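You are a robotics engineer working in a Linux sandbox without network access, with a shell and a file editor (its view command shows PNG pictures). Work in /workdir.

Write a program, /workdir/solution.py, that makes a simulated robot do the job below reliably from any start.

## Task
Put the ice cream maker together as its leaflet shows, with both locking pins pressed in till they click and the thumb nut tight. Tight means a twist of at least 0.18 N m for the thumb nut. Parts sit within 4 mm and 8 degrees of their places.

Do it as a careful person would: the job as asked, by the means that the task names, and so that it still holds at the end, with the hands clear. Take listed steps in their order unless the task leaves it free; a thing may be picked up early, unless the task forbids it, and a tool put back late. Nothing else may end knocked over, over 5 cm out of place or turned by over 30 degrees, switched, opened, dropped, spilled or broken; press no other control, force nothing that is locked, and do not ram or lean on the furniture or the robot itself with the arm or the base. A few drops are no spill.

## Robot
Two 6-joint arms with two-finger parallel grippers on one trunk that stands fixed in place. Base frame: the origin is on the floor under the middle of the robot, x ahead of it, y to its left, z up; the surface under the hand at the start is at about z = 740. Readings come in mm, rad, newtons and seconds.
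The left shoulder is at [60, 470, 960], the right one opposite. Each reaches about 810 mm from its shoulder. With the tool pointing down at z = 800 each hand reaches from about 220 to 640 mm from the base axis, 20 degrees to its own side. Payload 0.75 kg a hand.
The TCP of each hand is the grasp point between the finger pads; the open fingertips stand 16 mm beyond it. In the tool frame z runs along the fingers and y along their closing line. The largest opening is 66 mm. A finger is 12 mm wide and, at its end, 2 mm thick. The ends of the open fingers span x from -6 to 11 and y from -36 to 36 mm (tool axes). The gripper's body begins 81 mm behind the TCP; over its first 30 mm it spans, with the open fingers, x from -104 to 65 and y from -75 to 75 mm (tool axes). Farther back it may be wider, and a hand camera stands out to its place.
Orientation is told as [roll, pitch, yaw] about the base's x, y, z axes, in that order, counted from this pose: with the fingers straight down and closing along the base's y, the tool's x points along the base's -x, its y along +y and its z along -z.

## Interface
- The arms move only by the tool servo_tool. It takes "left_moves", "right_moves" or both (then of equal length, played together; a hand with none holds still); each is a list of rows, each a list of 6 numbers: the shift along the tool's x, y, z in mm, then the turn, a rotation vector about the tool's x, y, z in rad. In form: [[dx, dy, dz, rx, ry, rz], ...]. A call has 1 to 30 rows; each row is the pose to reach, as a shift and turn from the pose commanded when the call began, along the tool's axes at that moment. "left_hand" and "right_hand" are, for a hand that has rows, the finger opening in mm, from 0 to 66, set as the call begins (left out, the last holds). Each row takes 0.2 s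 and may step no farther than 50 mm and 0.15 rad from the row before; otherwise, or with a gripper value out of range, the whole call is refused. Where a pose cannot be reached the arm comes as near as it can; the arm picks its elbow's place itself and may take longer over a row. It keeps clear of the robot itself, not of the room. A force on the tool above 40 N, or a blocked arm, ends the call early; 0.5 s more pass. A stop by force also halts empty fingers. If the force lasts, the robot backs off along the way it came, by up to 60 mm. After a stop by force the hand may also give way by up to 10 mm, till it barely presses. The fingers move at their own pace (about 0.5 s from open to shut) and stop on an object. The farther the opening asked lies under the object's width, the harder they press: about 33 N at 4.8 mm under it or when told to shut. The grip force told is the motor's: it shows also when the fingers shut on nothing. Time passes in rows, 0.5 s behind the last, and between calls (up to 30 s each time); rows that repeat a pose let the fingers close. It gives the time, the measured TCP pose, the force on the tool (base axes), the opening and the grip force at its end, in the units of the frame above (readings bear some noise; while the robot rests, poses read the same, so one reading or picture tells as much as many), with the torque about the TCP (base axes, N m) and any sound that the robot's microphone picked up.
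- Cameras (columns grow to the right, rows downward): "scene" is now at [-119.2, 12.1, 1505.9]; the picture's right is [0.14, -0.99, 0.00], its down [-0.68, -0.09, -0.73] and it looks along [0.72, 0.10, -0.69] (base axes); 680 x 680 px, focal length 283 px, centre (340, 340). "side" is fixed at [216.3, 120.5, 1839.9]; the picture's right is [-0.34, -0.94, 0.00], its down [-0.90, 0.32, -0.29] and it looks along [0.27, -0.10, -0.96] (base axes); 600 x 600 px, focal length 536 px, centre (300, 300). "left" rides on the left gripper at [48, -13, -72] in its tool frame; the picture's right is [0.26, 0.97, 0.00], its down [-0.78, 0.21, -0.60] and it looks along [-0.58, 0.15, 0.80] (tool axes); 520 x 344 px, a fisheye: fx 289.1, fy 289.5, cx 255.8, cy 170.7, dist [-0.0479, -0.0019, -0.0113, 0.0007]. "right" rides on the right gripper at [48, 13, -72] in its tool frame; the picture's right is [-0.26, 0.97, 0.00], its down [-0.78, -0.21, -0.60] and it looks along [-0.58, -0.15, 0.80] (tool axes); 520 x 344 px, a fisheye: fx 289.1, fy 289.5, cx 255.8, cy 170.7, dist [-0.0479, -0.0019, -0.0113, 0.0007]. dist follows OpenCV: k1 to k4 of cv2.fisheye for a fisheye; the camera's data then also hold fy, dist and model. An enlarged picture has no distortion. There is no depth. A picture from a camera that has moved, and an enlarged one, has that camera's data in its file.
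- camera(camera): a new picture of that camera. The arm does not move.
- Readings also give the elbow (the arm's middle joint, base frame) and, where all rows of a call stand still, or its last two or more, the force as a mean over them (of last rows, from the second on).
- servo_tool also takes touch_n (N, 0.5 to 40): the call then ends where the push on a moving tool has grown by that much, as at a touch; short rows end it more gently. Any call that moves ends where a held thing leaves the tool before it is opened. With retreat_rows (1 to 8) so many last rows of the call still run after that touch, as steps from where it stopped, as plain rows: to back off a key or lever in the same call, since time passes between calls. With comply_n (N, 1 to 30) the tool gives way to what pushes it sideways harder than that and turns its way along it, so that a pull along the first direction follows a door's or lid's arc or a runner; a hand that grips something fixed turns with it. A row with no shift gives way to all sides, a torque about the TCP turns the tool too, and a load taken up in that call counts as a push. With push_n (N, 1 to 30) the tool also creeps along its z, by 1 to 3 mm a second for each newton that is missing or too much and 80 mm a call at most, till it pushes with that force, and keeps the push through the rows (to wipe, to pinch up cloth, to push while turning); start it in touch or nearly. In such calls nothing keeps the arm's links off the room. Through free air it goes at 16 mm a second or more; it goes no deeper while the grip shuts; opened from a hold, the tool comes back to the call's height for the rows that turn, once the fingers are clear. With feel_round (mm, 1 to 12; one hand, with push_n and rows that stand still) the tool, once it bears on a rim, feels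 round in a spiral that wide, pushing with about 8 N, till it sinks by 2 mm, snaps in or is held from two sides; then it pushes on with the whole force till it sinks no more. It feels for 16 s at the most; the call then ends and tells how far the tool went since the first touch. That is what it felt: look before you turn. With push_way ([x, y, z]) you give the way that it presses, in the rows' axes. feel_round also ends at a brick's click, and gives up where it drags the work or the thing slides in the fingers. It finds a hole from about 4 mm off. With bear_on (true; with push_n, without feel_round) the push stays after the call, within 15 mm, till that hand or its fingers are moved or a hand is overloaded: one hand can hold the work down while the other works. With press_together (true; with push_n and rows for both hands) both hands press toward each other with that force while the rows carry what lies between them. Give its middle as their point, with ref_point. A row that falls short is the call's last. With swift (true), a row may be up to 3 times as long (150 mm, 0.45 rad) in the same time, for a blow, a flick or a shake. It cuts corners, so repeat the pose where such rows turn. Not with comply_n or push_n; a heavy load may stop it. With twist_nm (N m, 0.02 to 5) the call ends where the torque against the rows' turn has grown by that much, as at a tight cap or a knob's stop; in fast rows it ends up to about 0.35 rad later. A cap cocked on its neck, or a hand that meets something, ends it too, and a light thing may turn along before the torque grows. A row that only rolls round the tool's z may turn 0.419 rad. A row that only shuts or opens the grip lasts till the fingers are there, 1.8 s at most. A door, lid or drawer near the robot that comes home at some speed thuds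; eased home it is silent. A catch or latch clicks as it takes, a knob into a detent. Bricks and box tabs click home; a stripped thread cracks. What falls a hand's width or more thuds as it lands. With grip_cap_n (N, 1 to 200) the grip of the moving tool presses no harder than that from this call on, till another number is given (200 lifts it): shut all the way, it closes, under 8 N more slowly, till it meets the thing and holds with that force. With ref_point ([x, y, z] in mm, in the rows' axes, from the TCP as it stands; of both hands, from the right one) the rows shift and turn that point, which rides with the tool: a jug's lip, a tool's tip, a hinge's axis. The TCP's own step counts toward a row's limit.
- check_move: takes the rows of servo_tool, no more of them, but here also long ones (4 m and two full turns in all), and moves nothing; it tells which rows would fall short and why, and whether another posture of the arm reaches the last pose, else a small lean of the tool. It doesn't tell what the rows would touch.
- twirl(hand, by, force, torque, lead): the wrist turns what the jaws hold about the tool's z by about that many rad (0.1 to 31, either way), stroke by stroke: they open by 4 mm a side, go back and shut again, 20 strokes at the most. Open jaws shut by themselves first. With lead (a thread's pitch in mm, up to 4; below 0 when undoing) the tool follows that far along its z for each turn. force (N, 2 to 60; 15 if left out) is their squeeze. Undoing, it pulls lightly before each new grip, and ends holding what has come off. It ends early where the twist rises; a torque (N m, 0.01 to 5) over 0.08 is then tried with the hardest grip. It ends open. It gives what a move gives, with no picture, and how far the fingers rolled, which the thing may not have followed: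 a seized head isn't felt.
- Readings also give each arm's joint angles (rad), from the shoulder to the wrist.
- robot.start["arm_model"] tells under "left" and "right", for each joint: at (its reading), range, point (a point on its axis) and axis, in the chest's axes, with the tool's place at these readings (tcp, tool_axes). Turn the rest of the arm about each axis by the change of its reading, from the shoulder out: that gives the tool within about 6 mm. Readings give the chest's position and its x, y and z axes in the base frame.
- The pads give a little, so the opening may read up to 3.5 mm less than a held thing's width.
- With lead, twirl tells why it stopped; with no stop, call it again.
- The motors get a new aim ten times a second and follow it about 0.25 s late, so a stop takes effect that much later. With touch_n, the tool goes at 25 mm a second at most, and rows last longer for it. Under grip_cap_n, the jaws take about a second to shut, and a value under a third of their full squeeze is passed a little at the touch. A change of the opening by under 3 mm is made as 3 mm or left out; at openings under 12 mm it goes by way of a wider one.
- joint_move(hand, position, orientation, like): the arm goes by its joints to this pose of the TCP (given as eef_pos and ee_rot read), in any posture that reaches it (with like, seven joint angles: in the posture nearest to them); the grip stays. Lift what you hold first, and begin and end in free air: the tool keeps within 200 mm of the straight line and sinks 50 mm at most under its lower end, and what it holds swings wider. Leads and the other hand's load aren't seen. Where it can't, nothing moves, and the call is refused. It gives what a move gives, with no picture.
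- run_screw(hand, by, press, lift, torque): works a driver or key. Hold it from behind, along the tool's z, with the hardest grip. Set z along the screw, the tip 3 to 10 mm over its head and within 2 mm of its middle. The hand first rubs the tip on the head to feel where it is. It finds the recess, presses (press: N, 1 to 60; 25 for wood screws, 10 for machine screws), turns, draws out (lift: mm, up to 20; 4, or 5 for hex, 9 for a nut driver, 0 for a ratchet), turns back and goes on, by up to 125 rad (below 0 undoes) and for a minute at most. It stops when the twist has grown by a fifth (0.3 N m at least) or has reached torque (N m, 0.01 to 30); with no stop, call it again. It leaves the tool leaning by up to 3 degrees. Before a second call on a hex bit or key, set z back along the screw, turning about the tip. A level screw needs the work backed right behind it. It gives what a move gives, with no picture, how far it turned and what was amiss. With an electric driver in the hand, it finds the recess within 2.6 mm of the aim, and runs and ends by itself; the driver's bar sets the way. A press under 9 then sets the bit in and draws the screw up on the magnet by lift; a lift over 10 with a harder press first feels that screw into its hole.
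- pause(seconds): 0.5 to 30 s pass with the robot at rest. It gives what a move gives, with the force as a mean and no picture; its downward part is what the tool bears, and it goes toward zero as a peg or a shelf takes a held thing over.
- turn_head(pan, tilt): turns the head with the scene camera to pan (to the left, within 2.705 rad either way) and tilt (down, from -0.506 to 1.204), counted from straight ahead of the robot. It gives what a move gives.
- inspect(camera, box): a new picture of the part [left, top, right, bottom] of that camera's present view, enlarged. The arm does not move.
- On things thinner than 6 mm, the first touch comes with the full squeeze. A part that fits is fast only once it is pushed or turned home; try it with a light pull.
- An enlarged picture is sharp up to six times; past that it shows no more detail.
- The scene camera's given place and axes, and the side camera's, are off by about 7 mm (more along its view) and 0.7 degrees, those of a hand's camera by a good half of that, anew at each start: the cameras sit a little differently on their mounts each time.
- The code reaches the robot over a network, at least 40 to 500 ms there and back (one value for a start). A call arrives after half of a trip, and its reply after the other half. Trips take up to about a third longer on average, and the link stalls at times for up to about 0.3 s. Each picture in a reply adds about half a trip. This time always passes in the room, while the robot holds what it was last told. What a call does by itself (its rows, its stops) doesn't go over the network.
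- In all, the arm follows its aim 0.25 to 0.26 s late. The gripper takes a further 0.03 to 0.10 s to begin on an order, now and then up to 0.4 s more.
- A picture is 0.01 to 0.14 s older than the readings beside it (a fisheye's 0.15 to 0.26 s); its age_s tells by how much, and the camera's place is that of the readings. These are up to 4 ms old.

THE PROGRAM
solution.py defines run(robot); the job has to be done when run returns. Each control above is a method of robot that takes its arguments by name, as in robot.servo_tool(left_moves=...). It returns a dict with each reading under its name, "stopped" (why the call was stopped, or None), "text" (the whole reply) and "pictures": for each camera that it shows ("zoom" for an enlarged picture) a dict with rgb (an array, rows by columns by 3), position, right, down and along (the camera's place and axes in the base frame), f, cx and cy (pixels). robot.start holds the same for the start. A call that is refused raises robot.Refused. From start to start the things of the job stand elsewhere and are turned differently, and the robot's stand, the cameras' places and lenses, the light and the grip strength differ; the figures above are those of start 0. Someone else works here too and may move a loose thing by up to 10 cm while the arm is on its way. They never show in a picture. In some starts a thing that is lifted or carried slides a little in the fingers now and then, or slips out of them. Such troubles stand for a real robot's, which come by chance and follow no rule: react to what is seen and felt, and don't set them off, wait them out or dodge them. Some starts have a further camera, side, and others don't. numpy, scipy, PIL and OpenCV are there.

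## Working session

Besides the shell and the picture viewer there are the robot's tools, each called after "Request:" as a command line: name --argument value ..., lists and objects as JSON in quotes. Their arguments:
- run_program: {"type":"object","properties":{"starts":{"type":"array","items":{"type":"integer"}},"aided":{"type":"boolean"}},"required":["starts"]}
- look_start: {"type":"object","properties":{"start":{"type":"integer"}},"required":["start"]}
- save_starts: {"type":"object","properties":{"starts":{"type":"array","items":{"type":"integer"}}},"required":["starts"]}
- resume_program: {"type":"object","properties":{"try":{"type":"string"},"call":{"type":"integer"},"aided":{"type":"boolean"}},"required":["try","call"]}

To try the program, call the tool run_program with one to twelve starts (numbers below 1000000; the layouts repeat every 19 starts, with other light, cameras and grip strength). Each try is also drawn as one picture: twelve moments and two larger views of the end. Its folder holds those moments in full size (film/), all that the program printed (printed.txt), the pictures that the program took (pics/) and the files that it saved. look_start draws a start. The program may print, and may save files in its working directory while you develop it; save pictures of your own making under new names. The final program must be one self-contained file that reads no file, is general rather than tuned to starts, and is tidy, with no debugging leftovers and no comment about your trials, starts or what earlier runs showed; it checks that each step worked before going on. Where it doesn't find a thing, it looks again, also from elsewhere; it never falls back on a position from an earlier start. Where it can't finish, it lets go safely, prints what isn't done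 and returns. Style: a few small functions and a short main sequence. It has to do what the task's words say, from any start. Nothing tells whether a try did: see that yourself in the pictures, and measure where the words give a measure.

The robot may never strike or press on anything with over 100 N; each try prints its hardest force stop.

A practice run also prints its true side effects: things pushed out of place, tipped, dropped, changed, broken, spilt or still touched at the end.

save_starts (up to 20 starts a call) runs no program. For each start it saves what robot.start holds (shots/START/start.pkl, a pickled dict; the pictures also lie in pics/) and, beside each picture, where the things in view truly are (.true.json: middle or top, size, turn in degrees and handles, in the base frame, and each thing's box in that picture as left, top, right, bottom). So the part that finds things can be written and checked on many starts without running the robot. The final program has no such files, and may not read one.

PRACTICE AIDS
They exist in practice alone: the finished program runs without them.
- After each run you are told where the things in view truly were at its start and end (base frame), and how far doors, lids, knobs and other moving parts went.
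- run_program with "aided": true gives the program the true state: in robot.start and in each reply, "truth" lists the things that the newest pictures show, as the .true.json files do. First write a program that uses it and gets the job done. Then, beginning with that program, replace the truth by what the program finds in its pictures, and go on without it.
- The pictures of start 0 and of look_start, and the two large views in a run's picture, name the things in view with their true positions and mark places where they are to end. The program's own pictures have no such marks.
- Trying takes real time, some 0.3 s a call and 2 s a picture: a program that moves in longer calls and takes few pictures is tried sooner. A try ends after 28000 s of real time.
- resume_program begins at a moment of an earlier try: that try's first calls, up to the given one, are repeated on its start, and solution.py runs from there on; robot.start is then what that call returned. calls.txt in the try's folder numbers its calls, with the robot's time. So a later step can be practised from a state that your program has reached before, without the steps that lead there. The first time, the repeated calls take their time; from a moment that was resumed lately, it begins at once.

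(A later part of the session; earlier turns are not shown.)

Request:
run_program --starts '[20,22,23,27,28,29,30,32,33,34,35,36]' --aided true

```text
start 20: the program ran to its end; ended at 28 s after 25 calls; force stops 0; side effects: none; picture: runs/006_start20/film.png
truly, at the start (base frame, mm): ice cream tub middle [488.0, 38.0, 818.0], turned -166.0 degrees; ice pack middle [592.0, 310.0, 802.0], turned -177.0 degrees; ice pack middle [505.0, 335.0, 808.0], turned 0.0 degrees; ice pack middle [505.0, 275.0, 808.0], turned 0.0 degrees; ice pack middle [505.0, 215.0, 808.0], turned 0.0 degrees; cream can middle [489.0, -190.0, 803.0], turned -94.0 degrees; dasher middle [481.0, -310.0, 831.0], turned -94.0 degrees; cream can lid middle [365.0, -176.0, 757.0], turned -94.0 degrees; cross bar middle [358.0, 399.0, 764.0], turned 59.0 degrees; hand crank middle [375.0, -307.0, 775.0], turned 32.0 degrees; locking pin middle [534.0, 375.0, 756.0], turned 47.0 degrees; locking pin middle [620.0, 392.0, 748.0], turned 49.0 degrees; thumb nut middle [415.0, 235.0, 754.0], turned 180.0 degrees; cream can tray middle [420.0, -245.0, 753.0], turned -94.0 degrees; ice pack tray middle [420.0, 305.0, 755.0], turned -90.0 degrees; ice cream maker leaflet middle [778.0, -48.0, 873.0], turned -91.0 degrees
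truly, at the end (base frame, mm): ice cream tub middle [488.0, 38.0, 818.0], turned -166.0 degrees; ice pack middle [592.0, 310.0, 802.0], turned -177.0 degrees; ice pack middle [505.0, 335.0, 808.0], turned 0.0 degrees; ice pack middle [505.0, 275.0, 808.0], turned 0.0 degrees; ice pack middle [505.0, 215.0, 808.0], turned 0.0 degrees; cream can middle [489.0, -190.0, 803.0], turned -94.0 degrees; dasher middle [481.0, -310.0, 831.0], turned -94.0 degrees; cream can lid middle [365.0, -176.0, 757.0], turned -94.0 degrees; cross bar middle [358.0, 399.0, 764.0], turned 59.0 degrees; hand crank middle [375.0, -307.0, 775.0], turned 32.0 degrees; locking pin middle [534.0, 375.0, 756.0], turned 47.0 degrees; locking pin middle [620.0, 392.0, 748.0], turned 49.0 degrees; thumb nut middle [415.0, 235.0, 754.0], turned 180.0 degrees; ice pack tray middle [420.0, 305.0, 755.0], turned -90.0 degrees

start 22: the program ran to its end; ended at 28 s after 25 calls; force stops 0; side effects: none; picture: runs/006_start22/film.png
truly, at the start (base frame, mm): ice cream tub middle [500.0, 34.0, 818.0], turned 11.0 degrees; ice pack middle [431.0, 318.0, 808.0], turned -105.0 degrees; ice pack middle [496.0, 390.0, 808.0], turned 99.0 degrees; ice pack middle [555.0, 275.0, 808.0], turned 0.0 degrees; ice pack middle [555.0, 215.0, 808.0], turned 0.0 degrees; cream can middle [482.0, -202.0, 803.0], turned 2.0 degrees; dasher middle [646.0, -259.0, 825.0], turned -128.0 degrees; cream can lid middle [385.0, -168.0, 757.0], turned -93.0 degrees; cross bar middle [333.0, 396.0, 760.0], turned -72.0 degrees; hand crank middle [402.0, -316.0, 775.0], turned 70.0 degrees; locking pin middle [475.0, 322.0, 757.0], turned -123.0 degrees; locking pin middle [608.0, 367.0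, 753.0], turned -14.0 degrees; thumb nut middle [438.0, 262.0, 754.0], turned 91.0 degrees; cream can tray middle [441.0, -237.0, 753.0], turned -93.0 degrees; ice pack tray middle [470.0, 305.0, 755.0], turned -90.0 degrees
truly, at the end (base frame, mm): ice cream tub middle [500.0, 34.0, 818.0], turned 11.0 degrees; ice pack middle [431.0, 318.0, 808.0], turned -105.0 degrees; ice pack middle [496.0, 390.0, 808.0], turned 99.0 degrees; ice pack middle [555.0, 275.0, 808.0], turned 0.0 degrees; ice pack middle [555.0, 215.0, 808.0], turned 0.0 degrees; cream can middle [482.0, -202.0, 803.0], turned 2.0 degrees; dasher middle [646.0, -259.0, 825.0], turned -128.0 degrees; cream can lid middle [385.0, -168.0, 757.0], turned -93.0 degrees; cross bar middle [333.0, 396.0, 760.0], turned -72.0 degrees; hand crank middle [402.0, -316.0, 775.0], turned 70.0 degrees; locking pin middle [475.0, 322.0, 757.0], turned -123.0 degrees; locking pin middle [608.0, 367.0, 753.0], turned -14.0 degrees; thumb nut middle [438.0, 262.0, 754.0], turned 91.0 degrees

start 23: the program ran to its end; ended at 32 s after 25 calls; force stops 0; side effects: none; picture: runs/006_start23/film.png
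truly, at the start (base frame, mm): ice cream tub middle [488.0, 56.0, 818.0], turned -174.0 degrees; ice pack middle [653.0, 375.0, 802.0], turned -146.0 degrees; ice pack middle [470.0, 464.0, 808.0], turned -167.0 degrees; ice pack middle [448.0, 310.0, 808.0], turned 25.0 degrees; ice pack middle [555.0, 265.0, 808.0], turned 0.0 degrees; cream can middle [488.0, -186.0, 803.0], turned 32.0 degrees; dasher middle [636.0, -277.0, 825.0], turned -104.0 degrees; cream can lid middle [363.0, -174.0, 757.0], turned -84.0 degrees; cross bar middle [385.0, 355.0, 765.0], turned -90.0 degrees; hand crank middle [412.0, -288.0, 775.0], turned 159.0 degrees; locking pin middle [559.0, 325.0, 767.0], turned -97.0 degrees; locking pin middle [503.0, 333.0, 756.0], turned 38.0 degrees; thumb nut middle [553.0, 211.0, 751.0], turned -68.0 degrees; cream can tray middle [429.0, -232.0, 753.0], turned -84.0 degrees; ice pack tray middle [470.0, 355.0, 755.0], turned -90.0 degrees
truly, at the end (base frame, mm): ice cream tub middle [488.0, 56.0, 818.0], turned -174.0 degrees; ice pack middle [653.0, 375.0, 802.0], turned -146.0 degrees; ice pack middle [470.0, 464.0, 808.0], turned -167.0 degrees; ice pack middle [448.0, 310.0, 808.0], turned 25.0 degrees; ice pack middle [555.0, 265.0, 808.0], turned 0.0 degrees; cream can middle [488.0, -186.0, 803.0], turned 32.0 degrees; dasher middle [636.0, -277.0, 825.0], turned -104.0 degrees; cream can lid middle [363.0, -174.0, 757.0], turned -84.0 degrees; cross bar middle [385.0, 355.0, 765.0], turned -90.0 degrees; hand crank middle [412.0, -288.0, 775.0], turned 159.0 degrees; locking pin middle [559.0, 325.0, 767.0], turned -97.0 degrees; locking pin middle [503.0, 333.0, 756.0], turned 38.0 degrees; thumb nut middle [553.0, 211.0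, 751.0], turned -68.0 degrees; ice pack tray middle [470.0, 355.0, 755.0], turned -90.0 degrees

start 27: the program ran to its end; ended at 27 s after 25 calls; force stops 0; side effects: none; picture: runs/006_start27/film.png
truly, at the start (base frame, mm): ice cream tub middle [416.0, -70.0, 818.0], turned -91.0 degrees; ice pack middle [592.0, 275.0, 802.0], turned 178.0 degrees; ice pack middle [417.0, 225.0, 808.0], turned 179.0 degrees; ice pack middle [505.0, 175.0, 808.0], turned 0.0 degrees; ice pack middle [407.0, 175.0, 808.0], turned -179.0 degrees; cream can middle [485.0, -285.0, 803.0], turned -90.0 degrees; dasher middle [597.0, -329.0, 825.0], turned 15.0 degrees; cream can lid middle [363.0, -267.0, 757.0], turned -38.0 degrees; cross bar middle [335.0, 205.0, 765.0], turned -90.0 degrees; hand crank middle [331.0, -411.0, 775.0], turned 87.0 degrees; locking pin middle [604.0, 202.0, 748.0], turned 135.0 degrees; locking pin middle [415.0, 316.0, 756.0], turned 27.0 degrees; thumb nut middle [503.0, 346.0, 751.0], turned -13.0 degrees; ice pack tray middle [420.0, 205.0, 755.0], turned -90.0 degrees; cream can tray middle [420.0, -345.0, 753.0], turned -90.0 degrees
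truly, at the end (base frame, mm): ice cream tub middle [416.0, -70.0, 818.0], turned -91.0 degrees; ice pack middle [592.0, 275.0, 802.0], turned 178.0 degrees; ice pack middle [417.0, 225.0, 808.0], turned 179.0 degrees; ice pack middle [505.0, 175.0, 808.0], turned 0.0 degrees; ice pack middle [407.0, 175.0, 808.0], turned -179.0 degrees; cream can middle [485.0, -285.0, 803.0], turned -90.0 degrees; dasher middle [597.0, -329.0, 825.0], turned 15.0 degrees; cream can lid middle [363.0, -267.0, 757.0], turned -38.0 degrees; cross bar middle [335.0, 205.0, 765.0], turned -90.0 degrees; hand crank middle [331.0, -411.0, 775.0], turned 87.0 degrees; locking pin middle [604.0, 202.0, 748.0], turned 135.0 degrees; locking pin middle [415.0, 316.0, 756.0], turned 27.0 degrees; thumb nut middle [503.0, 346.0, 751.0], turned -13.0 degrees; cream can tray middle [420.0, -345.0, 753.0], turned -90.0 degrees

start 28: the program ran to its end; ended at 26 s after 25 calls; force stops 0; side effects: none; picture: runs/006_start28/film.png
truly, at the start (base frame, mm): ice cream tub middle [424.0, -16.0, 818.0], turned -90.0 degrees; ice pack middle [386.0, 349.0, 808.0], turned -94.0 degrees; ice pack middle [605.0, 312.0, 802.0], turned -33.0 degrees; ice pack middle [505.0, 225.0, 808.0], turned 0.0 degrees; ice pack middle [440.0, 194.0, 808.0], turned 65.0 degrees; cream can middle [450.0, -286.0, 803.0], turned 174.0 degrees; dasher middle [452.0, -370.0, 831.0], turned -96.0 degrees; cream can lid middle [342.0, -232.0, 757.0], turned -96.0 degrees; cross bar middle [279.0, 313.0, 756.0], turned 90.0 degrees; hand crank middle [311.0, -309.0, 775.0], turned -32.0 degrees; locking pin middle [343.0, 291.0, 756.0], turned -149.0 degrees; locking pin middle [448.0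, 271.0, 757.0], turned 119.0 degrees; thumb nut middle [391.0, 185.0, 754.0], turned 86.0 degrees; cream can tray middle [394.0, -303.0, 753.0], turned -96.0 degrees; ice pack tray middle [420.0, 255.0, 755.0], turned -90.0 degrees
truly, at the end (base frame, mm): ice cream tub middle [424.0, -16.0, 818.0], turned -90.0 degrees; ice pack middle [386.0, 349.0, 808.0], turned -94.0 degrees; ice pack middle [605.0, 312.0, 802.0], turned -33.0 degrees; ice pack middle [505.0, 225.0, 808.0], turned 0.0 degrees; ice pack middle [440.0, 194.0, 808.0], turned 65.0 degrees; cream can middle [450.0, -286.0, 803.0], turned 174.0 degrees; dasher middle [452.0, -370.0, 831.0], turned -96.0 degrees; cream can lid middle [342.0, -232.0, 757.0], turned -96.0 degrees; cross bar middle [279.0, 313.0, 756.0], turned 90.0 degrees; hand crank middle [311.0, -309.0, 775.0], turned -32.0 degrees; locking pin middle [343.0, 291.0, 756.0], turned -149.0 degrees; locking pin middle [448.0, 271.0, 757.0], turned 119.0 degrees; thumb nut middle [391.0, 185.0, 754.0], turned 86.0 degrees; cream can tray middle [394.0, -303.0, 753.0], turned -96.0 degrees

start 29: the program ran to its end; ended at 30 s after 25 calls; force stops 0; side effects: none; picture: runs/006_start29/film.png
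truly, at the start (base frame, mm): ice cream tub middle [526.0, 28.0, 818.0], turned 84.0 degrees; ice pack middle [657.0, 342.0, 802.0], turned 166.0 degrees; ice pack middle [553.0, 332.0, 808.0], turned -5.0 degrees; ice pack middle [547.0, 272.0, 808.0], turned -5.0 degrees; ice pack middle [542.0, 213.0, 808.0], turned -5.0 degrees; cream can middle [505.0, -211.0, 803.0], turned -79.0 degrees; dasher middle [497.0, -306.0, 831.0], turned -86.0 degrees; cream can lid middle [363.0, -190.0, 757.0], turned -86.0 degrees; cross bar middle [377.0, 416.0, 763.0], turned -100.0 degrees; hand crank middle [409.0, -301.0, 775.0], turned -48.0 degrees; locking pin middle [512.0, 375.0, 756.0], turned 68.0 degrees; locking pin middle [438.0, 330.0, 756.0], turned 2.0 degrees; thumb nut middle [482.0, 261.0, 754.0], turned 147.0 degrees; ice pack tray middle [466.0, 310.0, 755.0], turned -95.0 degrees; cream can tray middle [428.0, -251.0, 753.0], turned -86.0 degrees
truly, at the end (base frame, mm): ice cream tub middle [526.0, 28.0, 818.0], turned 84.0 degrees; ice pack middle [657.0, 342.0, 802.0], turned 166.0 degrees; ice pack middle [553.0, 332.0, 808.0], turned -5.0 degrees; ice pack middle [547.0, 272.0, 808.0], turned -5.0 degrees; ice pack middle [542.0, 213.0, 808.0], turned -5.0 degrees; cream can middle [505.0, -211.0, 803.0], turned -79.0 degrees; dasher middle [497.0, -306.0, 831.0], turned -86.0 degrees; cream can lid middle [363.0, -190.0, 757.0], turned -86.0 degrees; cross bar middle [377.0, 416.0, 763.0], turned -100.0 degrees; hand crank middle [409.0, -301.0, 775.0], turned -48.0 degrees; locking pin middle [512.0, 375.0, 756.0], turned 68.0 degrees; locking pin middle [438.0, 330.0, 756.0], turned 2.0 degrees; thumb nut middle [482.0, 261.0, 754.0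], turned 147.0 degrees; ice pack tray middle [466.0, 310.0, 755.0], turned -95.0 degrees

start 30: the program ran to its end; ended at 27 s after 25 calls; force stops 0; side effects: none; picture: runs/006_start30/film.png
truly, at the start (base frame, mm): ice cream tub middle [507.0, 81.0, 818.0], turned -93.0 degrees; ice pack middle [428.0, 456.0, 808.0], turned 94.0 degrees; ice pack middle [555.0, 385.0, 808.0], turned 0.0 degrees; ice pack middle [555.0, 325.0, 808.0], turned 0.0 degrees; ice pack middle [555.0, 265.0, 808.0], turned 0.0 degrees; cream can middle [493.0, -175.0, 803.0], turned -87.0 degrees; dasher middle [629.0, -149.0, 825.0], turned 39.0 degrees; cream can lid middle [368.0, -176.0, 757.0], turned -87.0 degrees; cross bar middle [385.0, 355.0, 765.0], turned -90.0 degrees; hand crank middle [418.0, -284.0, 775.0], turned 55.0 degrees; locking pin middle [607.0, 373.0, 754.0], turned 19.0 degrees; locking pin middle [606.0, 412.0, 754.0], turned 8.0 degrees; thumb nut middle [477.0, 281.0, 754.0], turned 110.0 degrees; cream can tray middle [431.0, -238.0, 753.0], turned -87.0 degrees; ice pack tray middle [470.0, 355.0, 755.0], turned -90.0 degrees
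truly, at the end (base frame, mm): ice cream tub middle [507.0, 81.0, 818.0], turned -93.0 degrees; ice pack middle [428.0, 456.0, 808.0], turned 94.0 degrees; ice pack middle [555.0, 385.0, 808.0], turned 0.0 degrees; ice pack middle [555.0, 325.0, 808.0], turned 0.0 degrees; ice pack middle [555.0, 265.0, 808.0], turned 0.0 degrees; cream can middle [493.0, -175.0, 803.0], turned -87.0 degrees; dasher middle [629.0, -149.0, 825.0], turned 39.0 degrees; cream can lid middle [368.0, -176.0, 757.0], turned -87.0 degrees; cross bar middle [385.0, 355.0, 765.0], turned -90.0 degrees; hand crank middle [418.0, -284.0, 775.0], turned 55.0 degrees; locking pin middle [607.0, 373.0, 754.0], turned 19.0 degrees; locking pin middle [606.0, 412.0, 754.0], turned 8.0 degrees; thumb nut middle [477.0, 281.0, 754.0], turned 110.0 degrees; ice pack tray middle [470.0, 355.0, 755.0], turned -90.0 degrees

start 32: the program ran to its end; ended at 30 s after 25 calls; force stops 0; side effects: none; picture: runs/006_start32/film.png
truly, at the start (base frame, mm): ice cream tub middle [489.0, 35.0, 818.0], turned 169.0 degrees; ice pack middle [383.0, 360.0, 808.0], turned 51.0 degrees; ice pack middle [445.0, 307.0, 808.0], turned -76.0 degrees; ice pack middle [505.0, 275.0, 808.0], turned 0.0 degrees; ice pack middle [365.0, 202.0, 808.0], turned 140.0 degrees; cream can middle [457.0, -196.0, 803.0], turned -95.0 degrees; dasher middle [594.0, -232.0, 825.0], turned -65.0 degrees; cream can lid middle [353.0, -156.0, 757.0], turned -36.0 degrees; cross bar middle [294.0, 377.0, 762.0], turned -88.0 degrees; hand crank middle [336.0, -330.0, 775.0], turned -15.0 degrees; locking pin middle [595.0, 317.0, 749.0], turned 138.0 degrees; locking pin middle [454.0, 389.0,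 756.0], turned -150.0 degrees; thumb nut middle [394.0, 277.0, 754.0], turned 87.0 degrees; cream can tray middle [387.0, -250.0, 753.0], turned -95.0 degrees; ice pack tray middle [420.0, 305.0, 755.0], turned -90.0 degrees
truly, at the end (base frame, mm): ice cream tub middle [489.0, 35.0, 818.0], turned 169.0 degrees; ice pack middle [383.0, 360.0, 808.0], turned 51.0 degrees; ice pack middle [445.0, 307.0, 808.0], turned -76.0 degrees; ice pack middle [505.0, 275.0, 808.0], turned 0.0 degrees; ice pack middle [365.0, 202.0, 808.0], turned 140.0 degrees; cream can middle [457.0, -196.0, 803.0], turned -95.0 degrees; dasher middle [594.0, -232.0, 825.0], turned -65.0 degrees; cream can lid middle [353.0, -156.0, 757.0], turned -36.0 degrees; cross bar middle [294.0, 377.0, 762.0], turned -88.0 degrees; hand crank middle [336.0, -330.0, 775.0], turned -15.0 degrees; locking pin middle [595.0, 317.0, 749.0], turned 138.0 degrees; locking pin middle [454.0, 389.0, 756.0], turned -150.0 degrees; thumb nut middle [394.0, 277.0, 754.0], turned 87.0 degrees; ice pack tray middle [420.0, 305.0, 755.0], turned -90.0 degrees

start 33: the program ran to its end; ended at 28 s after 25 calls; force stops 0; side effects: none; picture: runs/006_start33/film.png
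truly, at the start (base frame, mm): ice cream tub middle [444.0, -13.0, 818.0], turned -81.0 degrees; ice pack middle [465.0, 280.0, 808.0], turned -89.0 degrees; ice pack middle [403.0, 291.0, 808.0], turned -177.0 degrees; ice pack middle [505.0, 225.0, 808.0], turned 0.0 degrees; ice pack middle [505.0, 165.0, 808.0], turned 0.0 degrees; cream can middle [458.0, -240.0, 803.0], turned -93.0 degrees; dasher middle [579.0, -333.0, 825.0], turned -80.0 degrees; cream can lid middle [301.0, -385.0, 757.0], turned 84.0 degrees; cross bar middle [335.0, 255.0, 765.0], turned -90.0 degrees; hand crank middle [348.0, -320.0, 775.0], turned 171.0 degrees; locking pin middle [399.0, 342.0, 756.0], turned -144.0 degrees; locking pin middle [585.0, 338.0, 748.0], turned -84.0 degrees; thumb nut middle [281.0, 119.0, 751.0], turned 148.0 degrees; ice pack tray middle [420.0, 255.0, 755.0], turned -90.0 degrees; cream can tray middle [390.0, -297.0, 753.0], turned -93.0 degrees; ice cream maker leaflet middle [727.0, 47.0, 873.0], turned -81.0 degrees
truly, at the end (base frame, mm): ice cream tub middle [444.0, -13.0, 818.0], turned -81.0 degrees; ice pack middle [465.0, 280.0, 808.0], turned -89.0 degrees; ice pack middle [403.0, 291.0, 808.0], turned -177.0 degrees; ice pack middle [505.0, 225.0, 808.0], turned 0.0 degrees; ice pack middle [505.0, 165.0, 808.0], turned 0.0 degrees; cream can middle [458.0, -240.0, 803.0], turned -93.0 degrees; dasher middle [579.0, -333.0, 825.0], turned -80.0 degrees; cream can lid middle [301.0, -385.0, 757.0], turned 84.0 degrees; cross bar middle [335.0, 255.0, 765.0], turned -90.0 degrees; hand crank middle [348.0, -320.0, 775.0], turned 171.0 degrees; locking pin middle [399.0, 342.0, 756.0], turned -144.0 degrees; locking pin middle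 [585.0, 338.0, 748.0], turned -84.0 degrees; thumb nut middle [281.0, 119.0, 751.0], turned 148.0 degrees; cream can tray middle [390.0, -297.0, 753.0], turned -93.0 degrees

start 34: the program ran to its end; ended at 31 s after 25 calls; force stops 0; side effects: none; picture: runs/006_start34/film.png
truly, at the start (base frame, mm): ice cream tub middle [476.0, 23.0, 818.0], turned -87.0 degrees; ice pack middle [623.0, 296.0, 802.0], turned 66.0 degrees; ice pack middle [656.0, 379.0, 802.0], turned 167.0 degrees; ice pack middle [555.0, 275.0, 808.0], turned 0.0 degrees; ice pack middle [555.0, 215.0, 808.0], turned 0.0 degrees; cream can middle [535.0, -185.0, 803.0], turned -90.0 degrees; dasher middle [535.0, -305.0, 831.0], turned -90.0 degrees; cream can lid middle [410.0, -180.0, 757.0], turned -90.0 degrees; cross bar middle [338.0, 380.0, 761.0], turned -70.0 degrees; hand crank middle [392.0, -272.0, 775.0], turned 78.0 degrees; locking pin middle [556.0, 393.0, 756.0], turned -94.0 degrees; locking pin middle [431.0, 303.0, 756.0], turned 136.0 degrees; thumb nut middle [341.0, 164.0, 751.0], turned 23.0 degrees; cream can tray middle [470.0, -245.0, 753.0], turned -90.0 degrees
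truly, at the end (base frame, mm): ice cream tub middle [476.0, 23.0, 818.0], turned -87.0 degrees; ice pack middle [623.0, 296.0, 802.0], turned 66.0 degrees; ice pack middle [656.0, 379.0, 802.0], turned 167.0 degrees; ice pack middle [555.0, 275.0, 808.0], turned 0.0 degrees; ice pack middle [555.0, 215.0, 808.0], turned 0.0 degrees; cream can middle [535.0, -185.0, 803.0], turned -90.0 degrees; dasher middle [535.0, -305.0, 831.0], turned -90.0 degrees; cream can lid middle [410.0, -180.0, 757.0], turned -90.0 degrees; cross bar middle [338.0, 380.0, 761.0], turned -70.0 degrees; hand crank middle [392.0, -272.0, 775.0], turned 78.0 degrees; locking pin middle [556.0, 393.0, 756.0], turned -94.0 degrees; locking pin middle [431.0, 303.0, 756.0], turned 136.0 degrees; thumb nut middle [341.0, 164.0, 751.0], turned 23.0 degrees

start 35: the program ran to its end; ended at 30 s after 25 calls; force stops 0; side effects: none; picture: runs/006_start35/film.png
truly, at the start (base frame, mm): ice cream tub middle [416.0, 28.0, 818.0], turned 157.0 degrees; ice pack middle [603.0, 377.0, 802.0], turned -63.0 degrees; ice pack middle [597.0, 290.0, 802.0], turned 36.0 degrees; ice pack middle [505.0, 275.0, 808.0], turned 0.0 degrees; ice pack middle [505.0, 215.0, 808.0], turned 0.0 degrees; cream can middle [461.0, -209.0, 803.0], turned 52.0 degrees; dasher middle [485.0, -305.0, 831.0], turned -90.0 degrees; cream can lid middle [360.0, -180.0, 757.0], turned -90.0 degrees; cross bar middle [335.0, 305.0, 765.0], turned -90.0 degrees; hand crank middle [337.0, -305.0, 775.0], turned 92.0 degrees; locking pin middle [288.0, 367.0, 756.0], turned -177.0 degrees; locking pin middle [255.0, 344.0, 749.0], turned -69.0 degrees; thumb nut middle [430.0, 265.0, 754.0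], turned 81.0 degrees; cream can tray middle [420.0, -245.0, 753.0], turned -90.0 degrees
truly, at the end (base frame, mm): ice cream tub middle [416.0, 28.0, 818.0], turned 157.0 degrees; ice pack middle [603.0, 377.0, 802.0], turned -63.0 degrees; ice pack middle [597.0, 290.0, 802.0], turned 36.0 degrees; ice pack middle [505.0, 275.0, 808.0], turned 0.0 degrees; ice pack middle [505.0, 215.0, 808.0], turned 0.0 degrees; cream can middle [461.0, -209.0, 803.0], turned 52.0 degrees; dasher middle [485.0, -305.0, 831.0], turned -90.0 degrees; cream can lid middle [360.0, -180.0, 757.0], turned -90.0 degrees; cross bar middle [335.0, 305.0, 765.0], turned -90.0 degrees; hand crank middle [337.0, -305.0, 775.0], turned 92.0 degrees; locking pin middle [288.0, 367.0, 756.0], turned -177.0 degrees; locking pin middle [255.0, 344.0, 749.0], turned -69.0 degrees; thumb nut middle [430.0, 265.0, 754.0], turned 81.0 degrees; ice pack tray middle [420.0, 305.0, 755.0], turned -90.0 degrees

start 36: the program ran to its end; ended at 31 s after 25 calls; force stops 0; side effects: none; picture: runs/006_start36/film.png
truly, at the start (base frame, mm): ice cream tub middle [399.0, 23.0, 818.0], turned 18.0 degrees; ice pack middle [461.0, 405.0, 808.0], turned -105.0 degrees; ice pack middle [596.0, 331.0, 802.0], turned 52.0 degrees; ice pack middle [505.0, 275.0, 808.0], turned 0.0 degrees; ice pack middle [505.0, 215.0, 808.0], turned 0.0 degrees; cream can middle [588.0, -269.0, 797.0], turned 138.0 degrees; dasher middle [483.0, -304.0, 831.0], turned -90.0 degrees; cream can lid middle [359.0, -179.0, 757.0], turned -90.0 degrees; cross bar middle [335.0, 305.0, 765.0], turned -90.0 degrees; hand crank middle [394.0, -295.0, 775.0], turned 90.0 degrees; locking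 pin middle [218.0, 372.0, 751.0], turned -161.0 degrees; locking pin middle [438.0, 296.0, 756.0], turned 150.0 degrees; thumb nut middle [415.0, 235.0, 754.0], turned 180.0 degrees; cream can tray middle [418.0, -244.0, 753.0], turned -90.0 degrees; ice pack tray middle [420.0, 305.0, 755.0], turned -90.0 degrees
truly, at the end (base frame, mm): ice cream tub middle [399.0, 23.0, 818.0], turned 18.0 degrees; ice pack middle [461.0, 405.0, 808.0], turned -105.0 degrees; ice pack middle [596.0, 331.0, 802.0], turned 52.0 degrees; ice pack middle [505.0, 275.0, 808.0], turned 0.0 degrees; ice pack middle [505.0, 215.0, 808.0], turned 0.0 degrees; cream can middle [588.0, -269.0, 797.0], turned 138.0 degrees; dasher middle [483.0, -304.0, 831.0], turned -90.0 degrees; cream can lid middle [359.0, -179.0, 757.0], turned -90.0 degrees; cross bar middle [335.0, 305.0, 765.0], turned -90.0 degrees; hand crank middle [394.0, -295.0, 775.0], turned 90.0 degrees; locking pin middle [218.0, 372.0, 751.0], turned -161.0 degrees; locking pin middle [438.0, 296.0, 756.0], turned 150.0 degrees; thumb nut middle [415.0, 235.0, 754.0], turned 180.0 degrees; ice pack tray middle [420.0, 305.0, 755.0], turned -90.0 degrees
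```

```bash
cd /workdir; ls -la --time-style=full-iso runs/006*/log.pkl | awk '{print $7,$9}'
```

```text
15:59:22.644597083 runs/006_start20/log.pkl
15:59:29.636597377 runs/006_start22/log.pkl
15:59:00.632596154 runs/006_start23/log.pkl
15:59:49.572598218 runs/006_start27/log.pkl
15:59:23.592597123 runs/006_start28/log.pkl
15:58:56.116595964 runs/006_start29/log.pkl
15:58:54.044595876 runs/006_start30/log.pkl
15:59:51.596598304 runs/006_start32/log.pkl
15:59:55.252598458 runs/006_start33/log.pkl
15:58:58.416596061 runs/006_start34/log.pkl
16:00:01.208598709 runs/006_start35/log.pkl
15:59:21.740597044 runs/006_start36/log.pkl
```

```bash
cd /workdir && ls && ls tools runs && cat tools/base.py && cat tools/eng.py
```

```text
ba0.pkl
ba1.pkl
ba2.pkl
ba3.pkl
ba3b.pkl
ba4.pkl
ba5.pkl
exp1.py
exp2.py
exp3.py
pics
runs
shots
solution.py
start0
t1.py
t10.py
t2.py
t3.py
t4.py
t5.py
t6.py
t7.py
t8.py
t9.py
tools
runs:
002_start0
003_start0
004_start0
004_start19
005_start0
006_start20
006_start22
006_start23
006_start27
006_start28
006_start29
006_start30
006_start32
006_start33
006_start34
006_start35
006_start36

tools:
ba.py
base.py
eng.py
kin.py
models.py
mont.py
import numpy as np, pickle, time, cv2
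from scipy.spatial.transform import Rotation as Rot
R0=np.diag([-1.,1,-1])
SIDE={"left":-1,"right":1}
L1,L2,L3,BEND=305.85,300.0,199.8,0.19596
LO=np.array([-3.05,-1.81,0.2,-3.05,-1.83,-3.05]);HI=np.array([3.05,1.22,3.1,3.05,2.19,3.05])
def rx(a): c,s=np.cos(a),np.sin(a); return np.array([[1,0,0],[0,c,-s],[0,s,c]])
def ry(a): c,s=np.cos(a),np.sin(a); return np.array([[c,0,s],[0,1,0],[-s,0,c]])
def rz(a): c,s=np.cos(a),np.sin(a); return np.array([[c,-s,0],[s,c,0],[0,0,1]])
def shoulder(h): return np.array([60,-470.*SIDE[h],960])
def fk(h,q):
    A=rz(q[0]);e=shoulder(h)+A@ry(q[1]+BEND)[:,2]*L1
    F=A@ry(q[1]+q[2]);w=e+F[:,2]*L2
    R=F@rz(q[3])@ry(q[4])@rz(q[5])
    return w+R[:,2]*L3,R
def ik(h,p,R):
    w=np.array(p)-R[:,2]*L3-shoulder(h);d=np.linalg.norm(w)
    c=(d*d-L1*L1-L2*L2)/(2*L1*L2)
    if abs(c)>1: return None
    g=np.arccos(c);q0=np.arctan2(w[1],w[0])
    u=np.arctan2(np.hypot(w[0],w[1]),w[2])-np.arctan2(L2*np.sin(g),L1+L2*c)
    M=(rz(q0)@ry(u+g)).T@R
    q=np.array([q0,u-BEND,g+BEND,np.arctan2(M[1,2],M[0,2]),np.arccos(np.clip(M[2,2],-1,1)),np.arctan2(M[2,1],-M[2,0])])
    return q if np.all(q>LO) and np.all(q<HI) else None
def joints(r,h):
    a=np.array(r[h+"_joint angles"]);s=SIDE[h]
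    return np.array([s*a[0],a[1],a[3],s*a[4],a[5],s*a[6]])
def pose(r,h):
    return np.array(r[h+"_eef_pos"]), Rot.from_euler("xyz",r[h+"_ee_rot"]).as_matrix()@R0
def ori(yaw,lean=0,az=None):
    az=yaw if az is None else az
    y,l,a=np.radians([yaw,lean,az])
    return rz(a)@ry(-l)@rz(y-a)@R0
LOG=[]
class Arm:
    def __init__(s,robot,h):
        s.r=robot;s.h=h;s.p,s.R=pose(robot.start,h);s.last=robot.start
    def go(s,p,R,hold=0,step=45,quiet=False,**kw):
        p=np.array(p,float)
        d=s.R.T@(p-s.p); w=Rot.from_matrix(s.R.T@R).as_rotvec()
        n=max(1,int(np.ceil(max(np.linalg.norm(d)/step,np.linalg.norm(w)/.14))))
        rows=[[*map(float,d*k/n),*map(float,w*k/n)] for k in range(1,n+1)]
        rows+=[rows[-1]]*hold
        t=time.time()
        r=s.r.servo_tool(**{s.h+"_moves":rows},**kw)
        s.p,s.R=p,R;s.last=r
        pm,Rm=pose(r,s.h)
        LOG.append(("go",s.h,s.p,s.R,r))
        if not quiet or r["stopped"]: print(s.h,np.round(s.p),"err",np.round(pm-s.p,1),np.round(np.degrees(Rot.from_matrix(Rm@R.T).as_rotvec()),1),r[s.h+"_ft_force"],r[s.h+"_gripper_width"],r["stopped"],r["clock"])
        return r
DIST=np.array([-0.0479,-0.0019,-0.0113,0.0007])
def cam_of(h,p,R):
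    s=SIDE[h];al=np.array([-.5755,-.1527*s,.8035]);rt=np.array([-.2565*s,.9665,0]);al/=np.linalg.norm(al);rt-=al*(al@rt);rt/=np.linalg.norm(rt)
    return p+R@[48,13*s,-72],R@np.array([rt,np.cross(al,rt),al]).T
def fish(X):
    r=np.hypot(X[0],X[1]);t=np.arctan2(r,X[2]);td=t*(1+sum(k*t**(2*i+2) for i,k in enumerate(DIST)))
    return np.array([255.8,170.7])+289.3*td*X[:2]/max(r,1e-9)
def box_at(h,r,pt,half):
    c,C=cam_of(h,*pose(r,h));X=C.T@(np.array(pt)-c);u=fish(X);k=max(43,half/np.linalg.norm(X)*289)
    u=np.clip(u,[k,min(k,172)],[520-k,344-min(k,172)])
    return [int(u[0]-k),int(max(0,u[1]-k)),int(u[0]+k),int(min(344,u[1]+k))]
def shot(robot,cam,box,tag="",arm=None):
    r=robot.inspect(camera=cam,box=box);LOG.append(("zoom",cam,tag,r,arm.last if arm else None));return r["pictures"]["zoom"]
def save(robot): pickle.dump((robot.start,LOG),open("log.pkl","wb"))
import numpy as np, cv2
from scipy.spatial.transform import Rotation as Rot
from base import rx,ry,rz
def frame(p=(0,0,0),R=np.eye(3)):
    T=np.eye(4);T[:3,:3]=R;T[:3,3]=p;return T
def inv(T): return frame(-T[:3,:3].T@T[:3,3],T[:3,:3].T)
def at(T,P): return np.asarray(P,float)@T[:3,:3].T+T[:3,3]
def unit(v): return v/(np.linalg.norm(v,axis=-1,keepdims=True)+1e-12)
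def twist(x): return frame(x[:3],Rot.from_rotvec(x[3:]).as_matrix())
def seg(a,b,step):
    a,b=np.array(a,float),np.array(b,float);n=max(1,int(np.linalg.norm(b-a)/step+.37))
    return a+np.outer((np.arange(n)+.5)/n,b-a),np.tile(unit(b-a),(n,1))
def slab(c,d,lo,hi):
    d=np.where(abs(d)<1e-9,1e-9,d);a,b=(lo-c)/d,(hi-c)/d
    return np.minimum(a,b),np.maximum(a,b)
class Box:
    def __init__(s,lo,hi,T=np.eye(4),r=0,use="all"):
        s.lo,s.hi,s.T,s.r,s.use=np.minimum(lo,hi)*1.,np.maximum(lo,hi)*1.,T,r,use
    def edges(s,c,step):
        lo,hi=s.lo+s.r,s.hi-s.r;out=[]
        for k in range(3):
            i,j=(k+1)%3,(k+2)%3
            for si in(0,1):
                for sj in(0,1):
                    a=lo.copy();a[i]=(lo,hi)[si][i];a[j]=(lo,hi)[sj][j];b=a.copy();b[k]=hi[k]
                    top=k<2 and a[2]==hi[2]
                    if s.use=="none" or s.use=="top" and not top or s.use=="up" and k<2 and not top: continue
                    P,T=seg(a,b,step);ok=np.ones(len(P),bool)
                    if s.r:
                        ok&=((c[i]-a[i])*(si-.5)>0)!=((c[j]-a[j])*(sj-.5)>0)
                        n=unit(np.cross(T,P-c));P=P+s.r*n*np.sign(n@(a-(lo+hi)/2))[:,None]
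                    out.append((P,T,ok))
        return out
    def hides(s,c,D):
        m=.3+.42*s.r
        a,b=slab(c,D,s.lo+m,s.hi-m);return np.maximum(a.max(1),0)<np.minimum(b.min(1),1)
class Tube:
    def __init__(s,r,z0,z1,ri=0,T=np.eye(4),use="tbis"):
        s.r,s.z0,s.z1,s.ri,s.T,s.use=r,z0,z1,ri,T,use
    def edges(s,c,step):
        out=[]
        for key,r,z in(("t",s.r,s.z1),("b",s.r,s.z0),("i",s.ri,s.z1),("j",s.ri,s.z0)):
            if key in s.use and r:
                n=max(12,int(6.28*r/step));a=(np.arange(n)+.5)*2*np.pi/n
                out.append((np.c_[r*np.cos(a),r*np.sin(a),z+0*a],np.c_[-np.sin(a),np.cos(a),0*a],np.ones(n,bool)))
        if "s" in s.use:
            d=np.hypot(c[0],c[1])
            for sg in(-1,1):
                a=np.arctan2(c[1],c[0])+sg*np.arccos(min(1,s.r/d));x,y=s.r*np.cos(a),s.r*np.sin(a)
                P,T=seg([x,y,s.z0],[x,y,s.z1],step);out.append((P,T,np.full(len(P),d>s.r*1.05)))
        return out
    def hides(s,c,D):
        def span(r):
            A=D[:,0]**2+D[:,1]**2+1e-12;B=D[:,:2]@c[:2]/A;q=np.sqrt(np.maximum(B*B-(c[:2]@c[:2]-r*r)/A,0));return -B-q,-B+q
        a,b=slab(c[2],D[:,2],s.z0+.15,s.z1-.15);t1,t2=span(s.r-.15)
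        lo,hi=np.maximum(np.maximum(a,t1),0),np.minimum(np.minimum(b,t2),1);h=lo<hi
        if s.ri:
            s1,s2=span(s.ri+.15);h&=~((s1<=lo)&(s2>=hi))
        return h
def outline(solids,c,step):
    P,T,K,I=[],[],[],[]
    for n,s in enumerate(solids):
        for p,t,k in s.edges(at(inv(s.T),c),step):
            P.append(at(s.T,p));T.append(t@s.T[:3,:3].T);K.append(k);I.append(np.full(len(p),n))
    return np.vstack(P),np.vstack(T),np.concatenate(K),np.concatenate(I)
def hidden(world,c,P):
    h=np.zeros(len(P),bool)
    for solids,T in world:
        for s in solids:
            M=inv(T@s.T);cc=at(M,c);h|=s.hides(cc,at(M,P)-cc)
    return h
class View:
    def __init__(s,pic,mask=None):
        s.rgb=pic["rgb"];s.f=pic["f"];s.c=np.array([pic["cx"],pic["cy"]])-.5;s.mask=mask
        u,_,v=np.linalg.svd(np.array([pic["right"],pic["down"],pic["along"]]).T)
        s.T0=frame(pic["position"],u@v);s.T=s.T0.copy()
        s.img=cv2.GaussianBlur(np.sqrt(s.rgb.astype(np.float32)+4),(0,0),.9)
    def px(s,P,T=None):
        X=at(inv(s.T if T is None else T),P);return X[:,:2]/np.maximum(X[:,2:],1)*s.f+s.c
    def inside(s,u,m=3):
        ok=(u.min(1)>m)&(u[:,0]<s.rgb.shape[1]-m)&(u[:,1]<s.rgb.shape[0]-m)
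        if s.mask is not None:
            v=np.clip(u,0,s.rgb.shape[0]-1).astype(int);ok&=~s.mask[v[:,1],v[:,0]]
        return ok
    def normals(s,P,T):
        u=s.px(P);t=unit(s.px(P+.1*T)-u);return u,np.c_[-t[:,1],t[:,0]]
    def match(s,u,n,reach):
        k=int(np.ceil(reach*2))+2;o=np.arange(-k,k+1.);t=np.c_[-n[:,1],n[:,0]];prof=0
        for side in(-2,0,2):
            g=(u[:,None]+o[None,:,None]*n[:,None]+side*t[:,None]).astype(np.float32)
            prof=prof+cv2.remap(s.img,g[...,0],g[...,1],cv2.INTER_LINEAR,borderMode=cv2.BORDER_REPLICATE)/3
        g=np.linalg.norm(prof[:,2:]-prof[:,:-2],axis=2)/2;o=o[2:-2]
        a,b,c=g[:,:-2],g[:,1:-1],g[:,2:]
        w=np.where((b>=a)&(b>c),b*b/(b*b+.25**2),0);j=np.argmax(w*np.exp(-.5*(o/reach)**2),1);i=np.arange(len(u))
        a,b,c=a[i,j],b[i,j],c[i,j]
        return o[j]+np.clip(.5*(a-c)/np.minimum(a-2*b+c,-1e-6),-.5,.5),w[i,j]
    def oriented(s,blur):
        gx,gy=cv2.Sobel(s.img,cv2.CV_32F,1,0)/8,cv2.Sobel(s.img,cv2.CV_32F,0,1)/8
        xx,yy,xy=(gx*gx).sum(2),(gy*gy).sum(2),(gx*gy).sum(2);out=[]
        ang=.5*np.arctan2(2*xy,xx-yy);m=xx+yy;m=m/(m+.3**2)
        if s.mask is not None: m=m*~s.mask
        for k in range(12):
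            e=cv2.GaussianBlur((m*np.cos(ang-k*np.pi/12)**16).astype(np.float32),(0,0),blur);out.append(e-cv2.blur(e,(31,31)))
        return np.array(out)
def draw(v,u,scale=1,col=(0,255,0)):
    im=cv2.resize(v.rgb,None,fx=scale,fy=scale,interpolation=cv2.INTER_CUBIC)
    for p in u: cv2.circle(im,tuple(int(x) for x in ((p+.5)*scale-.5)*8),7,col,-1,cv2.LINE_AA,3)
    return im
```

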